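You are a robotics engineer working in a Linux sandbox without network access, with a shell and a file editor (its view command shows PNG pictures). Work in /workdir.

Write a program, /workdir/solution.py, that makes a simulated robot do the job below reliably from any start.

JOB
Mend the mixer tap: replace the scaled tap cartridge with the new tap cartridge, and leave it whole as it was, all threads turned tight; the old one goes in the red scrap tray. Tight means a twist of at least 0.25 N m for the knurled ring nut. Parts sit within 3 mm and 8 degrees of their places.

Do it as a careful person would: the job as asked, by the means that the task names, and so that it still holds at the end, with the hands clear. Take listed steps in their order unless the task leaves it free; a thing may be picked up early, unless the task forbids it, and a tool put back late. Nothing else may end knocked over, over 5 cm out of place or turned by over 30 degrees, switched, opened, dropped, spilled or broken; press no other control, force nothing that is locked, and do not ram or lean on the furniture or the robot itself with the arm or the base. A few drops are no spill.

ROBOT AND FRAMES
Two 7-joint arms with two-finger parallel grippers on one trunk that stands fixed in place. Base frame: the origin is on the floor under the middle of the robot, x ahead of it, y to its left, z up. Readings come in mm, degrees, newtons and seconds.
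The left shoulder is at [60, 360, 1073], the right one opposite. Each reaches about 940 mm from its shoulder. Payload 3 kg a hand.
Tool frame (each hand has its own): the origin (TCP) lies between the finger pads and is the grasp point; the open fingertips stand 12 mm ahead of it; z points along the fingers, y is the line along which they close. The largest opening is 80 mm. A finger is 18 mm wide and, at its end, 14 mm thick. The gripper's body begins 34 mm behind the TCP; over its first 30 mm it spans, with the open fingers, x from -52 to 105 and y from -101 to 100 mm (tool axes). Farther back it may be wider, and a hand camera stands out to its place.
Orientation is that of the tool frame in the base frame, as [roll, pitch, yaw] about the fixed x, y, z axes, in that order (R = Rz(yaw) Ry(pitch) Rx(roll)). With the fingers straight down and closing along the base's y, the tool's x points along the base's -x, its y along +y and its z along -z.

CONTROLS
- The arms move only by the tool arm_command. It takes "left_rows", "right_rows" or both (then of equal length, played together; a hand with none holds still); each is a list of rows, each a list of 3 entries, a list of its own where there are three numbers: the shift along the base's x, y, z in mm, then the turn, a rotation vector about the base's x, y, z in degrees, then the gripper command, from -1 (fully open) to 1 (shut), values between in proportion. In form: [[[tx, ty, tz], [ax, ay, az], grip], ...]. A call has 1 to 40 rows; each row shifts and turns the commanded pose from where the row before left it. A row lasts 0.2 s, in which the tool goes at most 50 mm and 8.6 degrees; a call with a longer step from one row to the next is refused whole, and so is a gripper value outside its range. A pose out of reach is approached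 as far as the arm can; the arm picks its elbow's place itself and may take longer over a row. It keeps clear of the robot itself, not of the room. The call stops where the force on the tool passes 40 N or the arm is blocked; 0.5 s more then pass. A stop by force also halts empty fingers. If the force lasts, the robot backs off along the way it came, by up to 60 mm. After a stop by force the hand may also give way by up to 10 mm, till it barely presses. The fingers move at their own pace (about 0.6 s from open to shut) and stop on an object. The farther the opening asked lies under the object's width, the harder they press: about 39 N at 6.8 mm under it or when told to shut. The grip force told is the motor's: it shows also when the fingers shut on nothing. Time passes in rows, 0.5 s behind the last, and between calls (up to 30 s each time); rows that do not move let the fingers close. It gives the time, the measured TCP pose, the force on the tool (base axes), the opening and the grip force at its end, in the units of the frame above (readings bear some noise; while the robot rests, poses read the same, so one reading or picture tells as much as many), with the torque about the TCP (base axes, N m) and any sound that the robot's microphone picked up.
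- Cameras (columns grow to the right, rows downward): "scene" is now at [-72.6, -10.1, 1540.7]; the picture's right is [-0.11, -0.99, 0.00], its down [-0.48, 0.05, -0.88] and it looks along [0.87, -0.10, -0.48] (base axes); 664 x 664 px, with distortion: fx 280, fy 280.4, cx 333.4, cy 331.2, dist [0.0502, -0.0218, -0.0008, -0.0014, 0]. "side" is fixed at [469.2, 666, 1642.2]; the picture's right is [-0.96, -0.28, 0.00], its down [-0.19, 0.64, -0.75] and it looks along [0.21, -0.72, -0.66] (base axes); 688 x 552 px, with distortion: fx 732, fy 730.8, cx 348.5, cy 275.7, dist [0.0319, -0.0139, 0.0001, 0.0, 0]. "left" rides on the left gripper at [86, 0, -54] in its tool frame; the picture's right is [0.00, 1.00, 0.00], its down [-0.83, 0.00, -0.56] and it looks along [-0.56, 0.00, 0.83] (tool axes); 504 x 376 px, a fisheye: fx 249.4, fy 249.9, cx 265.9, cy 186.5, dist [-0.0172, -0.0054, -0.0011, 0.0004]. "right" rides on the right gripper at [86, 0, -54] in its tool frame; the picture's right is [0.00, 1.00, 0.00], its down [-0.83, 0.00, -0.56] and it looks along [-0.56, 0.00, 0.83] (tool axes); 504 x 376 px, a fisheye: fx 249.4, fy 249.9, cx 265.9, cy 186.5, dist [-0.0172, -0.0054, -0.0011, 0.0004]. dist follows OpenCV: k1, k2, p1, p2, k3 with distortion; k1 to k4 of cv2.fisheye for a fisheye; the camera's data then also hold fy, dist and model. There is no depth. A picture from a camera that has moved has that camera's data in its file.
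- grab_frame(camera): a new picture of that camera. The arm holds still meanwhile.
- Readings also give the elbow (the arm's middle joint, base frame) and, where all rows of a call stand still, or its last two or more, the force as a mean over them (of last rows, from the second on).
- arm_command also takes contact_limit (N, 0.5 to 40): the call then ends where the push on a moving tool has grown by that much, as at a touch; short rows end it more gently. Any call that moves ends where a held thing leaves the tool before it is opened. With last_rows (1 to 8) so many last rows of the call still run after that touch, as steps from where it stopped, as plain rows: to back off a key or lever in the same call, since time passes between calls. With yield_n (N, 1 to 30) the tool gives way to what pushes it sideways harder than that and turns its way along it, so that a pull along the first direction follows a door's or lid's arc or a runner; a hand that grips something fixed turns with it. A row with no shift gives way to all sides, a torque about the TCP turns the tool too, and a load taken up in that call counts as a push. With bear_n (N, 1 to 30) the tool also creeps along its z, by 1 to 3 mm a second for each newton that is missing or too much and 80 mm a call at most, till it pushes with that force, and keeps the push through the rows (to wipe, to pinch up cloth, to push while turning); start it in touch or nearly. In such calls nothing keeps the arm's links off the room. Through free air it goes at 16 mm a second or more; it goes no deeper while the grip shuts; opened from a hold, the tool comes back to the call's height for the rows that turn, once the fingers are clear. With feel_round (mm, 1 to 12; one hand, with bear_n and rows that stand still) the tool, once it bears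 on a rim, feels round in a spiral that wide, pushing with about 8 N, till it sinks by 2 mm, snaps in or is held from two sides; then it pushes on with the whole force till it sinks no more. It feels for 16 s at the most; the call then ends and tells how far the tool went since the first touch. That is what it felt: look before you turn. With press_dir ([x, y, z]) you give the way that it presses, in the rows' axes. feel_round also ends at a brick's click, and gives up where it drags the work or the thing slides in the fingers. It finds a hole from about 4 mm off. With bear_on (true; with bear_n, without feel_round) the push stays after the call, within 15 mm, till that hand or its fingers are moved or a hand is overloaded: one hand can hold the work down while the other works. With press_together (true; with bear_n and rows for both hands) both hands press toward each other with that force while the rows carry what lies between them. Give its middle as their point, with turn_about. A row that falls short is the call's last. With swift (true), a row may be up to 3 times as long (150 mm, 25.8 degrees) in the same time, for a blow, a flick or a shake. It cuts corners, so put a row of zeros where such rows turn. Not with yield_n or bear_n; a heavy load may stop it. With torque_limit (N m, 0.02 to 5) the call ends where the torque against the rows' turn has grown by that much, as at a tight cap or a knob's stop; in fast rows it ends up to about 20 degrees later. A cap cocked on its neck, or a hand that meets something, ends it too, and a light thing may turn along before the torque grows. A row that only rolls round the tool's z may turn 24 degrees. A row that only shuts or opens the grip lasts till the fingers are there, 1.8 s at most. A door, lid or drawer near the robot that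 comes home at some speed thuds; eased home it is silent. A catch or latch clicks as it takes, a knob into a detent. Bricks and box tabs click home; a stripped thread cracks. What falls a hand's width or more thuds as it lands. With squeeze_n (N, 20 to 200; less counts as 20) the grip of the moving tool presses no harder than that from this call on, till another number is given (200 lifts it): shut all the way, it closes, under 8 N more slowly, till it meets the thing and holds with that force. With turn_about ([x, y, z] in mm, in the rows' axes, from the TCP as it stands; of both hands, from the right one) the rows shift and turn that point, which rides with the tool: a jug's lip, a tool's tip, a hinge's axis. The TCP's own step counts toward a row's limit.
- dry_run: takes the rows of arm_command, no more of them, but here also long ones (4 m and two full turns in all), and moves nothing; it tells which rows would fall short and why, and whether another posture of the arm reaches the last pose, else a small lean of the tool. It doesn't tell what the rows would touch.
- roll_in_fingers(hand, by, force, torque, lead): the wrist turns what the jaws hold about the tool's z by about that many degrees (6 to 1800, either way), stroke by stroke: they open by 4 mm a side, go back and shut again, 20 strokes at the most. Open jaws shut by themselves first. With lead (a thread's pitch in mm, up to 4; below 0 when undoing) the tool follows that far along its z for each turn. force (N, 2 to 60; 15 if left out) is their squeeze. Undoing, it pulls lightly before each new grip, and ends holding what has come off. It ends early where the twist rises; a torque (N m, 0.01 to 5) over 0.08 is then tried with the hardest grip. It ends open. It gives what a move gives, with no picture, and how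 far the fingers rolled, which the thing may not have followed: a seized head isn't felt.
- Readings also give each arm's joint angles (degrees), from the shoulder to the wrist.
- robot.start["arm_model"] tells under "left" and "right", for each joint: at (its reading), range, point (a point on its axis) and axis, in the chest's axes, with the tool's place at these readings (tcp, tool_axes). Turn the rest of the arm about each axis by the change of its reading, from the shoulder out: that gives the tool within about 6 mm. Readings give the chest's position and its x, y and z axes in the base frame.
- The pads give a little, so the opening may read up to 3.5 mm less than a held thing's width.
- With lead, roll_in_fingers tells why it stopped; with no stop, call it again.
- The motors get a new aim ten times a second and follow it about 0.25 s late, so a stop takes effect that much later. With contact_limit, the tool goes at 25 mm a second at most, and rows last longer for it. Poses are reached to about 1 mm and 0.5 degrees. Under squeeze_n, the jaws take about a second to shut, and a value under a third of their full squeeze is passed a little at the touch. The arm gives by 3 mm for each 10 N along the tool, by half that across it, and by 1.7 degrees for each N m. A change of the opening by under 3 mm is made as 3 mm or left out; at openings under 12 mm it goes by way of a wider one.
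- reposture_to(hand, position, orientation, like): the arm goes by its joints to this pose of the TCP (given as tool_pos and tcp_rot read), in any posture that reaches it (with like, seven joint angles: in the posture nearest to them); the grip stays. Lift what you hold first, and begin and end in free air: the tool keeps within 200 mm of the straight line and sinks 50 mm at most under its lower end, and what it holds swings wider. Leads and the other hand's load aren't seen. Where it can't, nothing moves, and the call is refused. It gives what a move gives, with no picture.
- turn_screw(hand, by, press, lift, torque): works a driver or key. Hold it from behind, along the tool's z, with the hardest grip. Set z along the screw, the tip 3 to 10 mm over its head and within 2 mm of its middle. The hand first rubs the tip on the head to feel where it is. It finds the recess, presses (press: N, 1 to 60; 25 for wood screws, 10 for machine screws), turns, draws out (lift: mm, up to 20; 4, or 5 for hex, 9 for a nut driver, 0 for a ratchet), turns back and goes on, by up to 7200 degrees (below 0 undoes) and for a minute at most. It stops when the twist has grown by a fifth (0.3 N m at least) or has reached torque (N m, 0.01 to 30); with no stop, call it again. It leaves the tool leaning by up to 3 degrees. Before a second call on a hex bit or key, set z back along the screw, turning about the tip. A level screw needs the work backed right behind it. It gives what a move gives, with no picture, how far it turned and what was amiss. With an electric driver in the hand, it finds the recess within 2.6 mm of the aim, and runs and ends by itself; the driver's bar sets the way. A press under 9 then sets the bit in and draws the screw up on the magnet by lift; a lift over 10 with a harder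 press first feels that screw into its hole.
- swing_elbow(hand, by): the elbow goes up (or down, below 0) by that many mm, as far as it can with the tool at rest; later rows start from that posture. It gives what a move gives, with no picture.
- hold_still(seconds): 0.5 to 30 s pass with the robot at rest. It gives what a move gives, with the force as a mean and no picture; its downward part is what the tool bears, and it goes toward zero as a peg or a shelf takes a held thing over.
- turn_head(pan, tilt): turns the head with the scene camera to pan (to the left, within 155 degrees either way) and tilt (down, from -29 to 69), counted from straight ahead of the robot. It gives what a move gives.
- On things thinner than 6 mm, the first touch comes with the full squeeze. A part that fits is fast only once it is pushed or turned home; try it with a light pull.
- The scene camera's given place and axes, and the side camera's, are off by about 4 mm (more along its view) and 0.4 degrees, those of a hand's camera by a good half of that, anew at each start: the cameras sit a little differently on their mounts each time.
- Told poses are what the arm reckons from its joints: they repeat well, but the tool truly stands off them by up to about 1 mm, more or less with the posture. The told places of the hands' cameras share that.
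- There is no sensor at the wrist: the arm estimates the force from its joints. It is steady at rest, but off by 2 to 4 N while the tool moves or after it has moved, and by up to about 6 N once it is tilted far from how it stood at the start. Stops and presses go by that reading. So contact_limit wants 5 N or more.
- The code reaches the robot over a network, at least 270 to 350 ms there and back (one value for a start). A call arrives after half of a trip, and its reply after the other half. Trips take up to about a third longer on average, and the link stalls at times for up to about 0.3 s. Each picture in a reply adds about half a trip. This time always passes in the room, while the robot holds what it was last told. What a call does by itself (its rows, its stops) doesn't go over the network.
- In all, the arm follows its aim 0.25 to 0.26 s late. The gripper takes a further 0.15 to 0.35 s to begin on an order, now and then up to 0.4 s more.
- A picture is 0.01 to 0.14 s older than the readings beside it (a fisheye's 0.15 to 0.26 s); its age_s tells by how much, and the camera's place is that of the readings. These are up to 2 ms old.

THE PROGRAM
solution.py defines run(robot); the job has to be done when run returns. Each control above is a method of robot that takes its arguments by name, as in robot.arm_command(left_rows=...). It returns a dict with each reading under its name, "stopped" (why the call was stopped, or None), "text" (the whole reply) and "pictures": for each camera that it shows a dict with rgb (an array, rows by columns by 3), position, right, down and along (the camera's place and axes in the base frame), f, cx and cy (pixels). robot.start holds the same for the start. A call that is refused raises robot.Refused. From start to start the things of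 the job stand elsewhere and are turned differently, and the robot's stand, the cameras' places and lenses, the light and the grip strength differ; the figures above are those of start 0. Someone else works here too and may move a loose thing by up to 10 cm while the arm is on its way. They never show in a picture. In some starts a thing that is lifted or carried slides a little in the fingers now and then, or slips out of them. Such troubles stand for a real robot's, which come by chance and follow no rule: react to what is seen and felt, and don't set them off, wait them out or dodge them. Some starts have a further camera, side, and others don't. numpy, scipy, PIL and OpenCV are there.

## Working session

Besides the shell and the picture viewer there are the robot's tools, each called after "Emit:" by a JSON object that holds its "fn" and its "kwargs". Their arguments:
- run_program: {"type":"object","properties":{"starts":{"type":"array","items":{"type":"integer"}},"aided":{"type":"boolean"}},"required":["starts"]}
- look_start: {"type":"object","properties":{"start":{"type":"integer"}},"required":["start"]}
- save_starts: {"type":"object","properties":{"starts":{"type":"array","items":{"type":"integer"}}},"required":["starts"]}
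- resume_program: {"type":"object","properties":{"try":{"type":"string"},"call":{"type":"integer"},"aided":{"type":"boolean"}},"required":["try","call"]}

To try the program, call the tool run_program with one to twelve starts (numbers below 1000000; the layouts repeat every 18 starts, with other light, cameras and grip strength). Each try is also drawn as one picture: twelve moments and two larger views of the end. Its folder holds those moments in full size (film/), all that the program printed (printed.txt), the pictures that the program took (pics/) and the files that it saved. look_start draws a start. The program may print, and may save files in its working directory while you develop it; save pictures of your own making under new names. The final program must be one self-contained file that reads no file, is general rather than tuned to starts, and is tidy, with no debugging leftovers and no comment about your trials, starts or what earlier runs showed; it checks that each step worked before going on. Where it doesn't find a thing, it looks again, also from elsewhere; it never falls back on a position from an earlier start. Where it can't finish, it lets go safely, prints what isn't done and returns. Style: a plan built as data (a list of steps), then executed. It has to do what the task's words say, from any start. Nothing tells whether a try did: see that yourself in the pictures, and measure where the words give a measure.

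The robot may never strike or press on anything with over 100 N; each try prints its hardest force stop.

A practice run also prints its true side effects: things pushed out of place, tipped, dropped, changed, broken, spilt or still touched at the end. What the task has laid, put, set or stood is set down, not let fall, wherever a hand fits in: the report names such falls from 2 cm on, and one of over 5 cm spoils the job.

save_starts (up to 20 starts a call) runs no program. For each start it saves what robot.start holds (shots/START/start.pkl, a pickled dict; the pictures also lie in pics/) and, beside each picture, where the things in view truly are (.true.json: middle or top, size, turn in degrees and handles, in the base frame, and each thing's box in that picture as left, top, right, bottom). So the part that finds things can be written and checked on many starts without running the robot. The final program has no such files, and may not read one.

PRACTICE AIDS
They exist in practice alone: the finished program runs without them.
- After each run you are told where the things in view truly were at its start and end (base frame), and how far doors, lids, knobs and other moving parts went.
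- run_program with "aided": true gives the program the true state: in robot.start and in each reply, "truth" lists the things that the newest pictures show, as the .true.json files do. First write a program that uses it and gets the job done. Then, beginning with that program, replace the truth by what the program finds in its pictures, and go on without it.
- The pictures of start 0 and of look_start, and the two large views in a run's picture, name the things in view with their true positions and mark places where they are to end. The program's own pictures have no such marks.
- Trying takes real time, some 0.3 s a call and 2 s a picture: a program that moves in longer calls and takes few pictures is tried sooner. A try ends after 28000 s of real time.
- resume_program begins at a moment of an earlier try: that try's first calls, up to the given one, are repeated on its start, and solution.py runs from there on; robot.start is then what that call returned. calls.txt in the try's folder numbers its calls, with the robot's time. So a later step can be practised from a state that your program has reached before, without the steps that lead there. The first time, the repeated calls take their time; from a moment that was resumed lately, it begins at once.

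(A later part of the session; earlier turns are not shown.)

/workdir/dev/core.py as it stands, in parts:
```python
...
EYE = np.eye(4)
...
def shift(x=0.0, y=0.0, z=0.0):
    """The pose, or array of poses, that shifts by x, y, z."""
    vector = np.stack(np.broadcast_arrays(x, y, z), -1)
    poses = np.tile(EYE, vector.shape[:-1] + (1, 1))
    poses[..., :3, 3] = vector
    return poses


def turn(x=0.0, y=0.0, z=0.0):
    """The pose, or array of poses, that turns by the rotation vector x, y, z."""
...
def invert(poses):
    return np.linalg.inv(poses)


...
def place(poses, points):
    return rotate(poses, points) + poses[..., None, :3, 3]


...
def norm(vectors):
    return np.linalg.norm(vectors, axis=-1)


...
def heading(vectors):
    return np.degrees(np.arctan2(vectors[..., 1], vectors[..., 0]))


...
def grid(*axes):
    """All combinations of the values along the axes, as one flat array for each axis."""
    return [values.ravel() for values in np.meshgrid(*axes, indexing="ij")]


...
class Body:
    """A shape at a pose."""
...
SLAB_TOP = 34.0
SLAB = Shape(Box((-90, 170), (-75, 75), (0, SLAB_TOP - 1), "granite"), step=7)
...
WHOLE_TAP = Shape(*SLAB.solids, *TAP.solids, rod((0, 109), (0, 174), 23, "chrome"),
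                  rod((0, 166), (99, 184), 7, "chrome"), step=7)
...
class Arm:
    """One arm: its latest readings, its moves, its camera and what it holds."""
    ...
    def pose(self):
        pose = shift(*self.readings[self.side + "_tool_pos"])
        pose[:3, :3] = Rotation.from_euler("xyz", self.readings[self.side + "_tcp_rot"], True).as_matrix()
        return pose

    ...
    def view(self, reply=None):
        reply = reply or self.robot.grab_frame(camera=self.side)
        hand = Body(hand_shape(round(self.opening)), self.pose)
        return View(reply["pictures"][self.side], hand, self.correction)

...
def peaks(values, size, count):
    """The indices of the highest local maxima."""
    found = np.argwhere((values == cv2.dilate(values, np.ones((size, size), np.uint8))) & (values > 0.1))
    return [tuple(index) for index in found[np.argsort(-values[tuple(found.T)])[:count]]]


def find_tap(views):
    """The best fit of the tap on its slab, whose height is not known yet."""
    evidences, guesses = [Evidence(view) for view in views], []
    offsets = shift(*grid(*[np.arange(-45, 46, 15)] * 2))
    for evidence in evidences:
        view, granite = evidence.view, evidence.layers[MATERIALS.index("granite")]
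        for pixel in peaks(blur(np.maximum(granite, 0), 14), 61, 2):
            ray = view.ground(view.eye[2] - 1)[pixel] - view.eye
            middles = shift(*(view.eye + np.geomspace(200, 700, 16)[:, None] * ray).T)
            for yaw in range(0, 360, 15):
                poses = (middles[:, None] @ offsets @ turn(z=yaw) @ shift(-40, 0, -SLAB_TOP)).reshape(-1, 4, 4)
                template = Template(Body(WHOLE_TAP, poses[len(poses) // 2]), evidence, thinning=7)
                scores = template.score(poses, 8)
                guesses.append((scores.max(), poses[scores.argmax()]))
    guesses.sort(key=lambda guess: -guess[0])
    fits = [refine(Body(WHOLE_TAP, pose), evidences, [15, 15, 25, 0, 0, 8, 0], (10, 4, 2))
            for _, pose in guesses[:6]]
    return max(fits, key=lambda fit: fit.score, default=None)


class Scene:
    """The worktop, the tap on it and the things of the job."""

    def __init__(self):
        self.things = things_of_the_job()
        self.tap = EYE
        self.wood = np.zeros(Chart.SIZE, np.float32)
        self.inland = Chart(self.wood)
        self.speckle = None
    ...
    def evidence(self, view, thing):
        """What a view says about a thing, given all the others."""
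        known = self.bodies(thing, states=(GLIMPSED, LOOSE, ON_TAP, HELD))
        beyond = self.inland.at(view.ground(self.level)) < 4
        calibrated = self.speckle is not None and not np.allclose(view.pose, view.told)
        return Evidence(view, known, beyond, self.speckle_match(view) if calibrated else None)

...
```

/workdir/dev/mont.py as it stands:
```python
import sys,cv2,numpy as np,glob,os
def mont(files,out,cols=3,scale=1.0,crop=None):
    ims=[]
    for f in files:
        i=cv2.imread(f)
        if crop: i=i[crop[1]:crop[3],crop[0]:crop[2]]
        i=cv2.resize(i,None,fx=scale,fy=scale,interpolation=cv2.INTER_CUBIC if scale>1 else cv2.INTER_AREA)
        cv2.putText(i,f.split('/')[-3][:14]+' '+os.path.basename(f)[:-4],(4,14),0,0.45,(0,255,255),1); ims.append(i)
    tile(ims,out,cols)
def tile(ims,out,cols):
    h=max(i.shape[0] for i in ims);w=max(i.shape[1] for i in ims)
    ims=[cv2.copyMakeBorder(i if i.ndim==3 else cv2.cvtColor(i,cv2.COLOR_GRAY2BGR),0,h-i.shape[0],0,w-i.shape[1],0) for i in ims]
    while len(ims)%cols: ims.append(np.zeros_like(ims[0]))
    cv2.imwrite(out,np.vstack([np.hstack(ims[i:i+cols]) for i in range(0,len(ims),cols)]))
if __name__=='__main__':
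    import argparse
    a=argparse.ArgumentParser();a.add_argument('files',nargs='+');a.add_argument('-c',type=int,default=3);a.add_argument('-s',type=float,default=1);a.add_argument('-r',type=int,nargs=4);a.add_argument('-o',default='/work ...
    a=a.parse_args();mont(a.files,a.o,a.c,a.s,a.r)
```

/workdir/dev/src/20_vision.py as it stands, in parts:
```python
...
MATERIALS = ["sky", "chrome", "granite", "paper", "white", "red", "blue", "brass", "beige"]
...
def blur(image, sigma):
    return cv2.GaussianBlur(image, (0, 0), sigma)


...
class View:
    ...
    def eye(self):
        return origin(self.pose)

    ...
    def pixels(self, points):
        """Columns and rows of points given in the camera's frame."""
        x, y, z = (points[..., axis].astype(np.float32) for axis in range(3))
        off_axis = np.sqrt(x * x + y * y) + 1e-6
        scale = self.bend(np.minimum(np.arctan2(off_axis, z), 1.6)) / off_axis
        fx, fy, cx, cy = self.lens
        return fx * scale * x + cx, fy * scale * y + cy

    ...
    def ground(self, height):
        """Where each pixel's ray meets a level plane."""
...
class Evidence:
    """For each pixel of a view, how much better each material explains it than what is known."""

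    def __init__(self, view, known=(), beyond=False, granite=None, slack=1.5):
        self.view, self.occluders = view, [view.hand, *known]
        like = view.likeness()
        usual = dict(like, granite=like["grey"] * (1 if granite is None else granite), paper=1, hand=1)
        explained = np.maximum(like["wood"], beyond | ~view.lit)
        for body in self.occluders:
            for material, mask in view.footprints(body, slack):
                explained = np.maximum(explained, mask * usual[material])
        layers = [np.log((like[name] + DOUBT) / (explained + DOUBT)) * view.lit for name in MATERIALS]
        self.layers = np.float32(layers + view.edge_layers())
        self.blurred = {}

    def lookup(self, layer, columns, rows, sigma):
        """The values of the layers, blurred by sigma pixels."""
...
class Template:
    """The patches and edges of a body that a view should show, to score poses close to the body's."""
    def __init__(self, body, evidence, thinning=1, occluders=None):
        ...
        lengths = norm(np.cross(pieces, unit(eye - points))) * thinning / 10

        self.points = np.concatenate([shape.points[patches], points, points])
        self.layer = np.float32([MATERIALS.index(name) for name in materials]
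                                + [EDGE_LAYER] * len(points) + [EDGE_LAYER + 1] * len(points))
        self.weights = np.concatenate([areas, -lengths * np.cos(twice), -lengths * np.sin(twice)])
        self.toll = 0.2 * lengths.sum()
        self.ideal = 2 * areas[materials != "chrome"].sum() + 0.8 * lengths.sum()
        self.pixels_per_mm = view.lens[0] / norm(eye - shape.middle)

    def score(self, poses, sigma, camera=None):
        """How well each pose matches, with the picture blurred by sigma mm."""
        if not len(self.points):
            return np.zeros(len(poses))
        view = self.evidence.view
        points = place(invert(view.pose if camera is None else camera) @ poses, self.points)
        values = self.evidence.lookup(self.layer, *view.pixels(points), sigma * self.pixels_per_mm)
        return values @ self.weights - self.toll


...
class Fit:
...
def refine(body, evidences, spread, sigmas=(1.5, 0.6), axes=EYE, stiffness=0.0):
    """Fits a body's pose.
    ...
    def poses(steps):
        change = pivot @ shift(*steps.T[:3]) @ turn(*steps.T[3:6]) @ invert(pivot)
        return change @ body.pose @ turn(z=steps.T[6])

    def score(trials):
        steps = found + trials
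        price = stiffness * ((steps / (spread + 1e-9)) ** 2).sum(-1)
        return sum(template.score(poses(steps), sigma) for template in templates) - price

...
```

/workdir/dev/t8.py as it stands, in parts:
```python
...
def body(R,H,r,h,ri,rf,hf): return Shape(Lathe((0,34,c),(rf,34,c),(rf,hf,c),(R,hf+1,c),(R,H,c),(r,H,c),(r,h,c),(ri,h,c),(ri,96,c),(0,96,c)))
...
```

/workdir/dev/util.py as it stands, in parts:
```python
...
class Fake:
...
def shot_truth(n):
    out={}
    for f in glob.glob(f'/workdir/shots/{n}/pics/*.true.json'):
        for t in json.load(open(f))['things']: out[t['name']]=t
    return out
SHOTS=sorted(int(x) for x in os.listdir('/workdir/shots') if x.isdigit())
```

```bash
cd /workdir/dev; python - <<'E'
s=open('src/20_vision.py').read()
s=s.replace('''        self.pixels_per_mm = view.lens[0] / norm(eye - shape.middle)
''','''        self.middle, self.range = shape.middle, norm(eye - shape.middle)
        self.pixels_per_mm = view.lens[0] / self.range
''')
s=s.replace('''        points = place(invert(view.pose if camera is None else camera) @ poses, self.points)
        values = self.evidence.lookup(self.layer, *view.pixels(points), sigma * self.pixels_per_mm)
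        return values @ self.weights - self.toll
''','''        poses = invert(view.pose if camera is None else camera) @ poses
        columns, rows = view.pixels(place(poses, self.points))
        values = self.evidence.lookup(self.layer, columns, rows, sigma * self.pixels_per_mm)
        nearness = self.range / norm(place(poses, self.middle)[:, 0])
        return (values @ self.weights - self.toll) * nearness ** 2
''')
open('src/20_vision.py','w').write(s)
s=open('src/40_scene.py').read()
s=s.replace('''                guesses.append((scores.max(), poses[scores.argmax()]))
    guesses.sort(key=lambda guess: -guess[0])
    fits = [refine(Body(WHOLE_TAP''','''                guesses.append((scores.max() * template.pixels_per_mm ** 2, poses[scores.argmax()]))
    guesses.sort(key=lambda guess: -guess[0])
    fits = [refine(Body(WHOLE_TAP''')
s=s.replace("return max(fits, key=lambda fit: fit.score, default=None)","return max(fits, key=lambda fit: fit.score / min(norm(fit.body.middle - view.eye) for view in views) ** 2,\n               default=None)")
open('src/40_scene.py','w').write(s)
E
cat src/*.py > core.py; cat > t10.py <<'E'
from util import *
for n in SHOTS[int(sys.argv[1])::2]:
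    r=Fake(n); rd=dict(r.start); arms=[Arm(r,s,rd) for s in('left','right')]; T=shot_truth(n)
    views=[a.first_view for a in arms]; t=time.time(); f=find_tap(views); dt=time.time()-t
    d=T['tap dome']; tp=shift(*d['centre'][:2],910)@turn(z=d['yaw']+180); D=invert(tp)@f.body.pose
    g=refine(Body(WHOLE_TAP,f.body.pose@shift(80)@turn(z=180)),[Evidence(v) for v in views],[15, 15, 25, 0, 0, 8, 0], (10, 4, 2))
    print(n,'q %.2f'%f.quality,D[:3,3].round(1),round(heading(D[:3,0]),1),'%.1fs'%dt,round(f.score),round(g.score),flush=True)
E
export OMP_NUM_THREADS=1; python t10.py 0 > /tmp/a & python t10.py 1 >/tmp/b; wait; cat /tmp/a /tmp/b
```

```text
0 q 0.44 [119.4 306.  175.7] 178.0 3.9s 703 337
2 q 0.02 [-22.8 139.9 312.7] 82.1 3.7s 30 1393
4 q 0.36 [ 82.  275.9 398.7] 6.5 16.1s 254 -54
6 q 0.11 [-248.4  378.9  373.7] 179.2 3.3s 116 61
8 q 0.09 [137.2 376.5 342.6] 178.3 3.5s 103 1317
10 q 0.58 [-31.6 273.   82.8] 179.2 3.3s 910 792
12 q 0.56 [ 52.5 261.4  76.7] 176.9 3.4s 927 115
14 q 1.32 [-1.5  0.8  0.4] -0.8 3.5s 2414 2176
16 q 0.21 [-322.8  376.5  295.9] 177.5 3.9s 168 77
18 q 0.48 [-86.8 340.8 168.6] 4.9 3.3s 715 1064
20 q 0.16 [ -5.5 292.1 303.4] -0.5 3.5s 177 -73
22 q 0.38 [-69.4 246.6  86.9] 172.7 3.5s 609 630
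35 q 0.68 [-21.9 294.2  88.6] 0.3 3.3s 1079 977
56 q 0.22 [-31.5 154.5 217.9] -40.9 3.3s 301 119
101 q 0.05 [116.1 177.9 342. ] 72.8 3.4s 65 67
1002 q 0.56 [-56.6 256.9  78.9] 0.6 3.5s 914 807
5003 q 0.12 [125.1 400.5 303.8] 0.4 3.6s 126 94
77777 q 0.09 [255.  333.1 340.1] 179.0 3.4s 100 29
654321 q 1.32 [79.1  2.7 10.6] 179.9 3.4s 2432 1692
1 q 0.59 [ 53.5 298.8 135.9] -0.0 3.9s 887 995
3 q 0.11 [ 71.9 216.4 283.6] -78.0 3.8s 146 -21
5 q 0.12 [-187.8  303.2  308.9] -180.0 3.8s 139 -38
7 q 0.52 [-29.5 291.5  84.9] 0.2 3.7s 838 922
9 q 0.10 [193.  356.1 350.6] 177.8 6.0s 112 -3
11 q 0.07 [-204.8  264.3  307.1] -85.1 3.8s 88 62
13 q 0.13 [-256.8  397.8  347.9] -178.2 3.7s 132 68
15 q 0.14 [-283.7  321.5  287. ] 179.2 3.7s 152 132
17 q 0.08 [265.1 357.1 361.9] 178.1 3.4s 89 1
19 q 0.21 [274.3 318.6 229.6] -179.1 3.5s 252 67
21 q 1.29 [82.3 -3.4  3.2] -179.8 3.6s 2306 2378
23 q 0.10 [-236.2  327.2  351.5] 0.9 3.5s 115 946
38 q 1.02 [80.8 -0.6  1.8] 179.9 3.4s 1814 1924
100 q 1.42 [-0.8  2.4 -2.3] -0.7 3.5s 2601 2292
808 q 0.09 [153.9 359.7 366.9] 177.7 3.4s 101 -47
4242 q 0.11 [ 74.7 214.8 227.2] -90.7 3.5s 180 59
31337 q 0.12 [118.7 288.5 267.5] 0.5 3.3s 133 21
123456 q 0.23 [-214.7  287.3  211.6] 1.0 3.4s 326 366
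999998 q 0.12 [-185.7  362.8  332.9] 178.4 3.3s 126 107
```

```bash
cd /workdir/dev; python - <<'E'
s=open('src/40_scene.py').read()
a=s.index('def find_tap'); b=s.index('class Scene')
s=s[:a]+'''def find_tap(views):
    """The best fit of the tap on its slab, whose height is not known yet."""
    evidences, guesses = [Evidence(view, beyond=0.3) for view in views], []
    offsets = shift(*grid(*[np.arange(-60, 61, 15)] * 2))
    for evidence in evidences:
        view, granite = evidence.view, evidence.layers[MATERIALS.index("granite")]
        for pixel in peaks(blur(np.maximum(granite, 0), 14), 61, 2):
            ray = view.ground(view.eye[2] - 1)[pixel] - view.eye
            for depth, yaw in itertools.product(np.geomspace(220, 720, 13), range(0, 180, 15)):
                poses = shift(*view.eye + depth * ray) @ offsets @ turn(z=yaw) @ shift(-40, 0, -SLAB_TOP)
                template = Template(Body(SLAB, poses[len(poses) // 2]), evidence, 5, occluders=[])
                scores = template.score(poses, 6) * template.pixels_per_mm ** 2
                guesses.append((scores.max(), poses[scores.argmax()]))
    if not guesses:
        return None
    pose = max(guesses, key=lambda guess: guess[0])[1]
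    pose = refine(Body(SLAB, pose), evidences, [15, 15, 25, 0, 0, 8, 0], (8, 3)).body.pose
    fits = [refine(Body(WHOLE_TAP, pose @ either), evidences, [6, 6, 12, 0, 0, 3, 0], (4, 1.5))
            for either in (EYE, shift(80) @ turn(z=180))]
    return max(fits, key=lambda fit: fit.score)


'''+s[b:]
open('src/40_scene.py','w').write(s)
s=open('src/20_vision.py').read()
s=s.replace('explained = np.maximum(like["wood"], beyond | ~view.lit)','explained = np.maximum(like["wood"], beyond)')
s=s.replace("beyond=False","beyond=0.0")
open('src/20_vision.py','w').write(s)
E
cat src/*.py > core.py; sed -i 's/\[Evidence(v) for v in views\],\[15, 15, 25, 0, 0, 8, 0\], (10, 4, 2))/[Evidence(v,beyond=.3) for v in views],[6,6,12,0,0,3,0],(4,1.5))/' t10.py
export OMP_NUM_THREADS=1; python t10.py 0 > /tmp/a & python t10.py 1 >/tmp/b; wait; cat /tmp/a /tmp/b
```

```text
0 q 0.49 [ 3.4 -3.1 -5.3] -0.2 2.1s 928 723
2 q 0.36 [ 0.3 -1.1 -8.1] -1.3 2.1s 659 572
4 q 0.47 [-0.6 -2.5 -6.3] -0.3 2.0s 874 711
6 q 0.45 [ 0.6  1.6 -2. ] 0.1 2.0s 829 631
8 q 0.49 [-2.3 -2.1  2. ] -0.4 2.0s 862 645
10 q 0.46 [ 0.3 -0.3 -1.4] -0.1 2.0s 825 629
12 q 0.49 [-3.7 -4.5 -6.6] -0.3 2.0s 902 711
14 q 0.44 [-1.4  0.1 -1.2] -0.7 2.0s 793 613
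16 q 0.50 [-0.6 -4.  -7. ] -0.2 2.1s 926 706
18 q 0.48 [ 0.5 -2.3 -4.8] -0.3 2.0s 872 670
20 q 0.36 [2.6 2.9 1.4] 0.4 2.0s 665 544
22 q 0.45 [ 0.  -3.9 -8.2] -0.3 2.0s 829 654
35 q 0.44 [-0.6 -2.1 -1.4] -0.6 2.1s 775 594
56 q 0.37 [-1.5 -1.2 -1.2] -0.2 1.9s 693 570
101 q 0.45 [-2.4 -0.  -5.3] -0.3 2.0s 854 687
1002 q 0.47 [-2.1 -4.5 -3. ] -0.3 2.1s 863 682
5003 q 0.46 [ 1.5 -1.  -1.9] -0.3 2.1s 804 617
77777 q 0.43 [-1.  -1.2 -7.4] -0.3 2.1s 784 601
654321 q 0.46 [-2.   0.3  2.2] -0.0 2.0s 847 755
1 q 0.41 [-4.5 -5.7 -7.3] -0.5 2.2s 732 590
3 q 0.47 [ 0.4 -2.5  0.8] -0.2 2.1s 836 674
5 q 0.37 [ 2.5 -0.4 -0.9] -0.6 2.0s 673 451
7 q 0.45 [-1.1  1.4 -5.8] -0.5 2.0s 787 624
9 q 0.51 [-1.1 -1.6 -6.5] -0.2 2.0s 933 682
11 q 0.48 [ 0.8 -1.3 -5.5] -0.6 2.0s 887 689
13 q 0.50 [ 0.5 -3.7 -1.3] -0.4 2.0s 905 742
15 q 0.48 [0.4 1.8 1.4] -0.0 2.0s 848 635
17 q 0.50 [-0.7  0.3 -2. ] -0.6 2.1s 923 700
19 q 0.48 [ 1.  -3.2 -2.9] -0.7 2.0s 865 663
21 q 0.42 [ 2.9 -3.7 -2.1] 0.0 2.0s 751 667
23 q 0.47 [ 0.4 -2.3 -2.2] -0.1 2.0s 886 653
38 q 0.35 [ 0.6 -0.4  1.5] -0.1 1.9s 643 548
100 q 0.49 [-0.8  1.2 -3.8] -0.5 2.0s 907 686
808 q 0.49 [-3.3 -3.9 -2.5] -0.3 2.0s 902 690
4242 q 0.45 [-2.4 -1.6 -3.8] -0.4 2.0s 811 607
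31337 q 0.44 [ 1.7 -3.1 -2.3] 0.1 2.0s 789 582
123456 q 0.49 [ 0.1 -1.4 -4.6] -1.0 2.1s 921 727
999998 q 0.48 [-0.9 -0.6 -3.2] -0.6 2.0s 897 684
```

```bash
cd /workdir/dev; ls -la . src; cat build.sh; wc -l src/*.py; cat src/00_head.py src/10_geometry.py src/15_shapes.py
```

```text
.:
total 196
drwxr-xr-x 3 agent agent  4096 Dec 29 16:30 .
drwxr-xr-x 7 agent agent  4096 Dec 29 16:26 ..
-rwxr-xr-x 1 agent agent   170 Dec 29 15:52 build.sh
-rw-r--r-- 1 agent agent  2132 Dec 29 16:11 calib.pkl
-rw-r--r-- 1 agent agent  2361 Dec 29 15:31 calib0.py
-rw-r--r-- 1 agent agent  2166 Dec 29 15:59 calib2.pkl
-rw-r--r-- 1 agent agent  1701 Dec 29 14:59 cam.py
-rw-r--r-- 1 agent agent 52239 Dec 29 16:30 core.py
-rw-r--r-- 1 agent agent   785 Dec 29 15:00 e1.py
-rw-r--r-- 1 agent agent   746 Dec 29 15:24 e10.py
-rw-r--r-- 1 agent agent   788 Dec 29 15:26 e11.py
-rw-r--r-- 1 agent agent  1271 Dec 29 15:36 e12.py
-rw-r--r-- 1 agent agent  3401 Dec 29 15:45 e13.py
-rw-r--r-- 1 agent agent  1486 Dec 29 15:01 e2.py
-rw-r--r-- 1 agent agent   397 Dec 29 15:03 e3.py
-rw-r--r-- 1 agent agent  1356 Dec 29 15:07 e4.py
-rw-r--r-- 1 agent agent  1328 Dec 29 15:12 e5.py
-rw-r--r-- 1 agent agent   724 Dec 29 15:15 e6.py
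-rw-r--r-- 1 agent agent   565 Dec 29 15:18 e7.py
-rw-r--r-- 1 agent agent   590 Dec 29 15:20 e8.py
-rw-r--r-- 1 agent agent   488 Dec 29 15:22 e9.py
-rw-r--r-- 1 agent agent  3779 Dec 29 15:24 lib.py
-rw-r--r-- 1 agent agent  1138 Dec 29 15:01 mont.py
-rwxr-xr-x 1 agent agent   212 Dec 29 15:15 pr.sh
drwxr-xr-x 2 agent agent  4096 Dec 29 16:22 src
-rw-r--r-- 1 agent agent   421 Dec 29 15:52 t1.py
-rw-r--r-- 1 agent agent   595 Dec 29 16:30 t10.py
-rw-r--r-- 1 agent agent  2755 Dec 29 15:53 t2.py
-rw-r--r-- 1 agent agent   652 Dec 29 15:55 t3.py
-rw-r--r-- 1 agent agent   757 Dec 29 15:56 t4.py
-rw-r--r-- 1 agent agent  1357 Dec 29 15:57 t5.py
-rw-r--r-- 1 agent agent  1349 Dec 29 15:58 t6.py
-rw-r--r-- 1 agent agent   388 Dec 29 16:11 t7.py
-rw-r--r-- 1 agent agent  2755 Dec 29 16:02 t8.py
-rw-r--r-- 1 agent agent  1437 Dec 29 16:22 t9.py
-rw-r--r-- 1 agent agent  2006 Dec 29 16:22 util.py
-rw-r--r-- 1 agent agent  1143 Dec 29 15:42 vplane.py

src:
total 68
drwxr-xr-x 2 agent agent  4096 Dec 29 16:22 .
drwxr-xr-x 3 agent agent  4096 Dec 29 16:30 ..
-rw-r--r-- 1 agent agent   662 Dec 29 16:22 00_head.py
-rw-r--r-- 1 agent agent 10692 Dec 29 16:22 10_geometry.py
-rw-r--r-- 1 agent agent  3325 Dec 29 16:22 15_shapes.py
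-rw-r--r-- 1 agent agent 15615 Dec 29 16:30 20_vision.py
-rw-r--r-- 1 agent agent  3558 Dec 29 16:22 25_things.py
-rw-r--r-- 1 agent agent  8166 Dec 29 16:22 30_arm.py
-rw-r--r-- 1 agent agent 10221 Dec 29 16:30 40_scene.py
#!/bin/bash
# build.sh [extra files...]: core.py = the sources; ../solution.py = core + extras
cd /workdir/dev; cat src/*.py > core.py; cat core.py "$@" > ../solution.py
   22 src/00_head.py
  260 src/10_geometry.py
   67 src/15_shapes.py
  312 src/20_vision.py
   71 src/25_things.py
  173 src/30_arm.py
  200 src/40_scene.py
 1105 total
"""Mend a mixer tap: swap its scaled cartridge for the new one.

The job is the list PLAN at the end of this file. Things are found by fitting their shapes to the
hand cameras' pictures; each step checks its result by touch or by sight before the next begins.
Lengths are in mm, angles in degrees, and a pose is a 4 x 4 matrix in the base frame.
"""
import functools
import itertools
from dataclasses import dataclass

import cv2
import numpy as np
from scipy.spatial.transform import Rotation


class GiveUp(Exception):
    """The job cannot go on."""


class Setback(Exception):
    """An attempt went wrong; looking again and starting it afresh may help."""


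# ---------------------------------------------------------------------------------------------
# Poses and solids
# ---------------------------------------------------------------------------------------------

EYE = np.eye(4)
UP = np.array([0.0, 0.0, 1.0])


def shift(x=0.0, y=0.0, z=0.0):
    """The pose, or array of poses, that shifts by x, y, z."""
    vector = np.stack(np.broadcast_arrays(x, y, z), -1)
    poses = np.tile(EYE, vector.shape[:-1] + (1, 1))
    poses[..., :3, 3] = vector
    return poses


def turn(x=0.0, y=0.0, z=0.0):
    """The pose, or array of poses, that turns by the rotation vector x, y, z."""
    vector = np.stack(np.broadcast_arrays(x, y, z), -1).astype(float)
    poses = np.tile(EYE, vector.shape[:-1] + (1, 1))
    matrices = Rotation.from_rotvec(vector.reshape(-1, 3), degrees=True).as_matrix()
    poses[..., :3, :3] = matrices.reshape(vector.shape[:-1] + (3, 3))
    return poses


DOWN = turn(y=180)


def pose_from(position, axes):
    """The pose with the given position and x, y and z axes."""
    pose = shift(*position)
    pose[:3, :3] = Rotation.from_matrix(np.transpose(axes)).as_matrix()
    return pose


def invert(poses):
    return np.linalg.inv(poses)


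def rotate(poses, vectors):
    return vectors @ np.swapaxes(poses[..., :3, :3], -1, -2)


def place(poses, points):
    return rotate(poses, points) + poses[..., None, :3, 3]


def origin(poses):
    return poses[..., :3, 3]


def moved_to(poses, points):
    """The same orientations at other places."""
    return shift(*np.moveaxis(points - origin(poses), -1, 0)) @ poses


def norm(vectors):
    return np.linalg.norm(vectors, axis=-1)


def unit(vectors):
    return vectors / (norm(vectors)[..., None] + 1e-12)


def wrap(angle):
    return (angle + 180) % 360 - 180


def heading(vectors):
    return np.degrees(np.arctan2(vectors[..., 1], vectors[..., 0]))


def angle_between(first, second):
    return np.degrees(np.arccos(np.clip((unit(first) * unit(second)).sum(-1), -1, 1)))


def swing(first, second):
    """The shortest rotation vector that takes one direction to the other."""
    return unit(np.cross(first, second) + [1e-6, 0, 0]) * angle_between(first, second)


def turn_between(first, second):
    """The rotation vector, in base axes, that takes one orientation to the other."""
    change = second[..., :3, :3] @ np.swapaxes(first[..., :3, :3], -1, -2)
    vectors = Rotation.from_matrix(change.reshape(-1, 3, 3)).as_rotvec(degrees=True)
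    return vectors.reshape(change.shape[:-1])


def grid(*axes):
    """All combinations of the values along the axes, as one flat array for each axis."""
    return [values.ravel() for values in np.meshgrid(*axes, indexing="ij")]


def midpoints(length, step):
    """The middles of equal pieces of about one step, as fractions of a length."""
    count = max(1, round(length / step))
    return (np.arange(count) + 0.5) / count


def line_samples(start, end, step):
    """Points along a line, each with the piece of line that it stands for."""
    along = midpoints(norm(end - start), step)[:, None]
    return start + along * (end - start), np.tile((end - start) / len(along), (len(along), 1))


class Lathe:
    """A solid of revolution about z.

    The profile runs anticlockwise through corners (radius, height, material of the next face).
    """
    CELL, BORDER = 0.25, 12.0

    def __init__(self, *profile, at=EYE):
        self.at = at
        corners = np.array([corner[:2] for corner in profile], float)
        self.faces = [(start, end, corner[2]) for start, end, corner
                      in zip(corners, np.roll(corners, -1, 0), profile) if start[0] + end[0] > 0]
        self.rims = corners[corners[:, 0] > 0]
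        self.low = np.array([0.0, corners[:, 1].min() - self.BORDER])
        self.high = corners.max(0) + self.BORDER
        cells = np.ceil((self.high - self.low) / self.CELL).astype(int) + 1
        inside = np.zeros(cells[::-1], np.uint8)
        cv2.fillPoly(inside, [np.round((corners - self.low) / self.CELL).astype(np.int32)], 1)
        self.table = self.CELL * (cv2.distanceTransform(1 - inside, cv2.DIST_L2, 5)
                                  - cv2.distanceTransform(inside, cv2.DIST_L2, 5))

    def distance(self, points):
        radius, height = np.hypot(points[..., 0], points[..., 1]), points[..., 2]
        near_radius = np.minimum(radius, self.high[0])
        near_height = np.clip(height, self.low[1], self.high[1])
        near = self.table[((near_height - self.low[1]) / self.CELL + 0.5).astype(int),
                          (near_radius / self.CELL + 0.5).astype(int)]
        return near + np.hypot(radius - near_radius, height - near_height)

    @staticmethod
    def ring(radius, height, step):
        angles = 2 * np.pi * midpoints(2 * np.pi * radius, min(step, radius))
        outward = np.stack([np.cos(angles), np.sin(angles), 0 * angles], -1)
        return radius * outward + height * UP, outward, 2 * np.pi * radius / len(angles)

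    def patches(self, step):
        """Points on the surface, their normals scaled by area, and their material."""
        for start, end, material in self.faces:
            along = midpoints(norm(end - start), step)
            wide, tall = (end - start) / len(along)
            for fraction in along:
                points, outward, arc = self.ring(*(start + fraction * (end - start)), step)
                yield points, arc * (tall * outward - wide * UP), material

    def edges(self, eye, step):
        """Points on the rims and on the outline as seen from an eye, with their directions."""
        for radius, height in self.rims:
            points, outward, arc = self.ring(radius, height, step)
            yield points, arc * np.cross(UP, outward)
        for start, end, _ in self.faces:
            wide, tall = end - start
            if tall > 2:
                cosine = (start[0] + wide / tall * (eye[2] - start[1])) / (norm(eye[:2]) + 1e-9)
                for side in (-1, 1) if abs(cosine) < 1 else ():
                    angle = np.arctan2(eye[1], eye[0]) + side * np.arccos(cosine)
                    plane = np.array([[np.cos(angle), np.sin(angle), 0], UP])
                    yield line_samples(start @ plane, end @ plane, step)


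class Box:
    """A cuboid given by its spans along x, y and z."""

    def __init__(self, x, y, z, material, at=EYE):
        spans = np.array([x, y, z], float)
        self.half = np.ptp(spans, axis=1) / 2
        self.at = at @ shift(*spans.mean(1))
        self.material = material

    def distance(self, points):
        x, y, z = (np.abs(points[..., axis]) - self.half[axis] for axis in range(3))
        outside = np.sqrt(np.maximum(x, 0) ** 2 + np.maximum(y, 0) ** 2 + np.maximum(z, 0) ** 2)
        return outside + np.minimum(np.maximum(np.maximum(x, y), z), 0)

    def patches(self, step):
        for axis, sign in itertools.product(range(3), (-1, 1)):
            spans = [(2 * midpoints(2 * half, step) - 1) * half for half in self.half]
            spans[axis] = [sign * self.half[axis]]
            points = np.stack(grid(*spans), -1)
            area = 4 * self.half.prod() / self.half[axis] / len(points)
            yield points, np.tile(sign * area * EYE[axis, :3], (len(points), 1)), self.material

    def edges(self, eye, step):
        for axis, first, second in itertools.product(range(3), (-1, 1), (-1, 1)):
            start, end = (np.roll([sign, first, second], axis) * self.half for sign in (-1, 1))
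            yield line_samples(start, end, step)


def rod(start, end, radius, material):
    """A cylinder between two points of the x-z plane."""
    (x, z), length = start, np.hypot(*np.subtract(end, start))
    lean = np.degrees(np.arctan2(*np.subtract(end, start)))
    return Lathe((0, 0, material), (radius, 0, material), (radius, length, material),
                 (0, length, material), at=shift(x, 0, z) @ turn(y=lean))


class Shape:
    """A union of solids, with its surface sampled about one step apart."""

    def __init__(self, *solids, step=2.5):
        self.solids, self.step = solids, step
        self.into = [invert(solid.at) for solid in solids]
        patches = [(place(solid.at, points), rotate(solid.at, areas), [material] * len(points))
                   for solid in solids for points, areas, material in solid.patches(step)]
        points, areas, materials = (np.concatenate(column) for column in zip(*patches))
        bare = self.distance(points + 0.6 * unit(areas)) > 0
        self.points, self.areas, self.materials = points[bare], areas[bare], materials[bare]
        sizes = norm(self.areas)
        shares = {name: sizes[self.materials == name].sum() / sizes.sum() for name in set(self.materials)}
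        self.rarity = np.array([min(shares[name] ** -0.5, 6) for name in self.materials])
        self.skin = np.concatenate([self.points, self.edges(1e4 * UP)[0]])
        self.middle = (self.skin.min(0) + self.skin.max(0)) / 2
        self.radius = norm(self.skin - self.middle).max()

    def distance(self, points):
        return np.min([solid.distance(rotate(into, points) + origin(into))
                       for solid, into in zip(self.solids, self.into)], axis=0)

    def edges(self, eye):
        found = [(place(solid.at, points), rotate(solid.at, pieces))
                 for solid, into in zip(self.solids, self.into)
                 for points, pieces in solid.edges(rotate(into, eye) + origin(into), self.step)]
        return tuple(np.concatenate(column) for column in zip(*found))


@dataclass(eq=False)
class Body:
    """A shape at a pose."""
    shape: Shape
    pose: np.ndarray

    @property
    def middle(self):
        return place(self.pose, self.shape.middle)[0]

    def distance(self, points):
        return self.shape.distance(place(invert(self.pose), points))

    def hides(self, points, eye):
        """Which of the points this body hides from an eye."""
        rays = unit(eye - points)
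        nearest = ((self.middle - points) * rays).sum(-1)
        travel = np.maximum(nearest - self.shape.radius, 0) + 1.2
        limit = np.minimum(nearest + self.shape.radius, norm(eye - points))
        hidden = np.zeros(len(points), bool)
        live = np.flatnonzero(norm(points + nearest[:, None] * rays - self.middle) < self.shape.radius)
        into = invert(self.pose)
        points, rays = place(into, points), rotate(into, rays)
        while len(live := live[travel[live] < limit[live]]):
            gaps = self.shape.distance(points[live] + travel[live, None] * rays[live])
            hidden[live] = gaps < -0.3
            travel[live] += np.maximum(gaps, 1.2)
            live = live[gaps >= -0.3]
        return hidden


# ---------------------------------------------------------------------------------------------
# What the things look like. A part's frame lies in the middle of its underside; on the tap its
# x points along the spout. The tap's frame lies on its axis, at the level of the worktop.
# ---------------------------------------------------------------------------------------------

SLAB_TOP = 34.0
SLAB = Shape(Box((-90, 170), (-75, 75), (0, SLAB_TOP - 1), "granite"), step=7)
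TAP = Shape(
    Lathe((0, 33, "chrome"), (28.5, 33, "chrome"), (28.5, 36, "chrome"), (25, 37, "chrome"),
          (25, 109, "chrome"), (20, 109, "brass"), (20, 125, "brass"), (18, 125, "chrome"),
          (18, 96, "chrome"), (0, 96, "chrome")),
    rod((20, 72), (150, 104), 9.5, "chrome"),
    rod((150, 104), (156, 74), 9.5, "chrome"), step=4)
WHOLE_TAP = Shape(*SLAB.solids, *TAP.solids, rod((0, 109), (0, 174), 23, "chrome"),
                  rod((0, 166), (99, 184), 7, "chrome"), step=7)
TRAY = Shape(
    Box((-55, 55), (-70, 70), (0, 4), "red"),
    *(Box((side * 52, side * 55), (-70, 70), (0, 25), "red") for side in (-1, 1)),
    *(Box((-55, 55), (side * 67, side * 70), (0, 25), "red") for side in (-1, 1)), step=6)
LEAFLET = Shape(Box((0, 2), (-210, 210), (0, 305), "paper", at=turn(y=30)), step=14)

LEVER = Shape(
    Lathe((0, 0, "chrome"), (21.5, 0, "chrome"), (21.5, 24, "chrome"), (18.5, 27, "chrome"),
          (0, 27, "chrome")),
    Box((-4.5, 4.5), (-4.5, 4.5), (-0.2, 1), "chrome"),
    Box((0, 84.3), (-8.3, 8.3), (-3, 3), "chrome", at=shift(16, 0, 22) @ turn(y=-10)),
    *(Lathe((0, 26, colour), (2.7, 26, colour), (2.7, 27.8, colour), (0, 27.8, colour), at=shift(y=y))
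      for colour, y in (("red", 4.5), ("blue", -4.5))))
DOME = Shape(Lathe((24.2, 0, "chrome"), (25.7, 0, "chrome"), (24.7, 31.2, "chrome"),
                   (13, 34.3, "chrome"), (13, 32.8, "chrome"), (23.2, 29.8, "chrome")))
NUT = Shape(Lathe((20.3, 0, "brass"), (23.4, 0, "brass"), (23.4, 20.4, "brass"),
                  (12.2, 21, "brass"), (12.2, 17.5, "brass"), (20.3, 17.5, "brass")))


def cartridge(body, trim):
    return Shape(
        Lathe((0, 0, trim), (17.5, 0, trim), (17.5, 9, body), (17.5, 34, body), (11.9, 34, trim),
              (11.9, 47, trim), (0, 47, trim)),
        Box((-4.5, 4.5), (-4.5, 4.5), (47, 70), trim),
        Box((-2, 2), (17, 19.5), (18, 32), "red"))


NEW_CARTRIDGE = cartridge("blue", "white")
OLD_CARTRIDGE = cartridge("beige", "beige")


FINGERTIP = 12.0


@functools.cache
def hand_shape(opening):
    """The gripper, in the tool frame."""
    fingers = [Box((-wide, wide), (side * (opening / 2 + inner), side * (opening / 2 + outer)), z, "hand")
               for side in (-1, 1)
               for wide, inner, outer, z in ((9, 0, 14, (-9, FINGERTIP)), (10, 4, 21, (-19, -9)),
                                             (10.5, 9, 28, (-34, -19)))]
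    return Shape(*fingers,
                 Box((-22, 22), (-101, 101), (-44, -34), "hand"),
                 Box((-32, 32), (-101, 101), (-100, -44), "hand"),
                 Box((-52, -32), (-45, 45), (-110, -43.5), "hand"), step=8)


CAMERA_AND_WRIST = Shape(
    Box((-20, 20), (-24, 24), (-32, 0), "hand", at=shift(86, 0, -54) @ turn(y=-34)),
    rod((90, -75), (35, -125), 10, "hand"),
    rod((0, -100), (0, -260), 55, "hand"), step=16)
```

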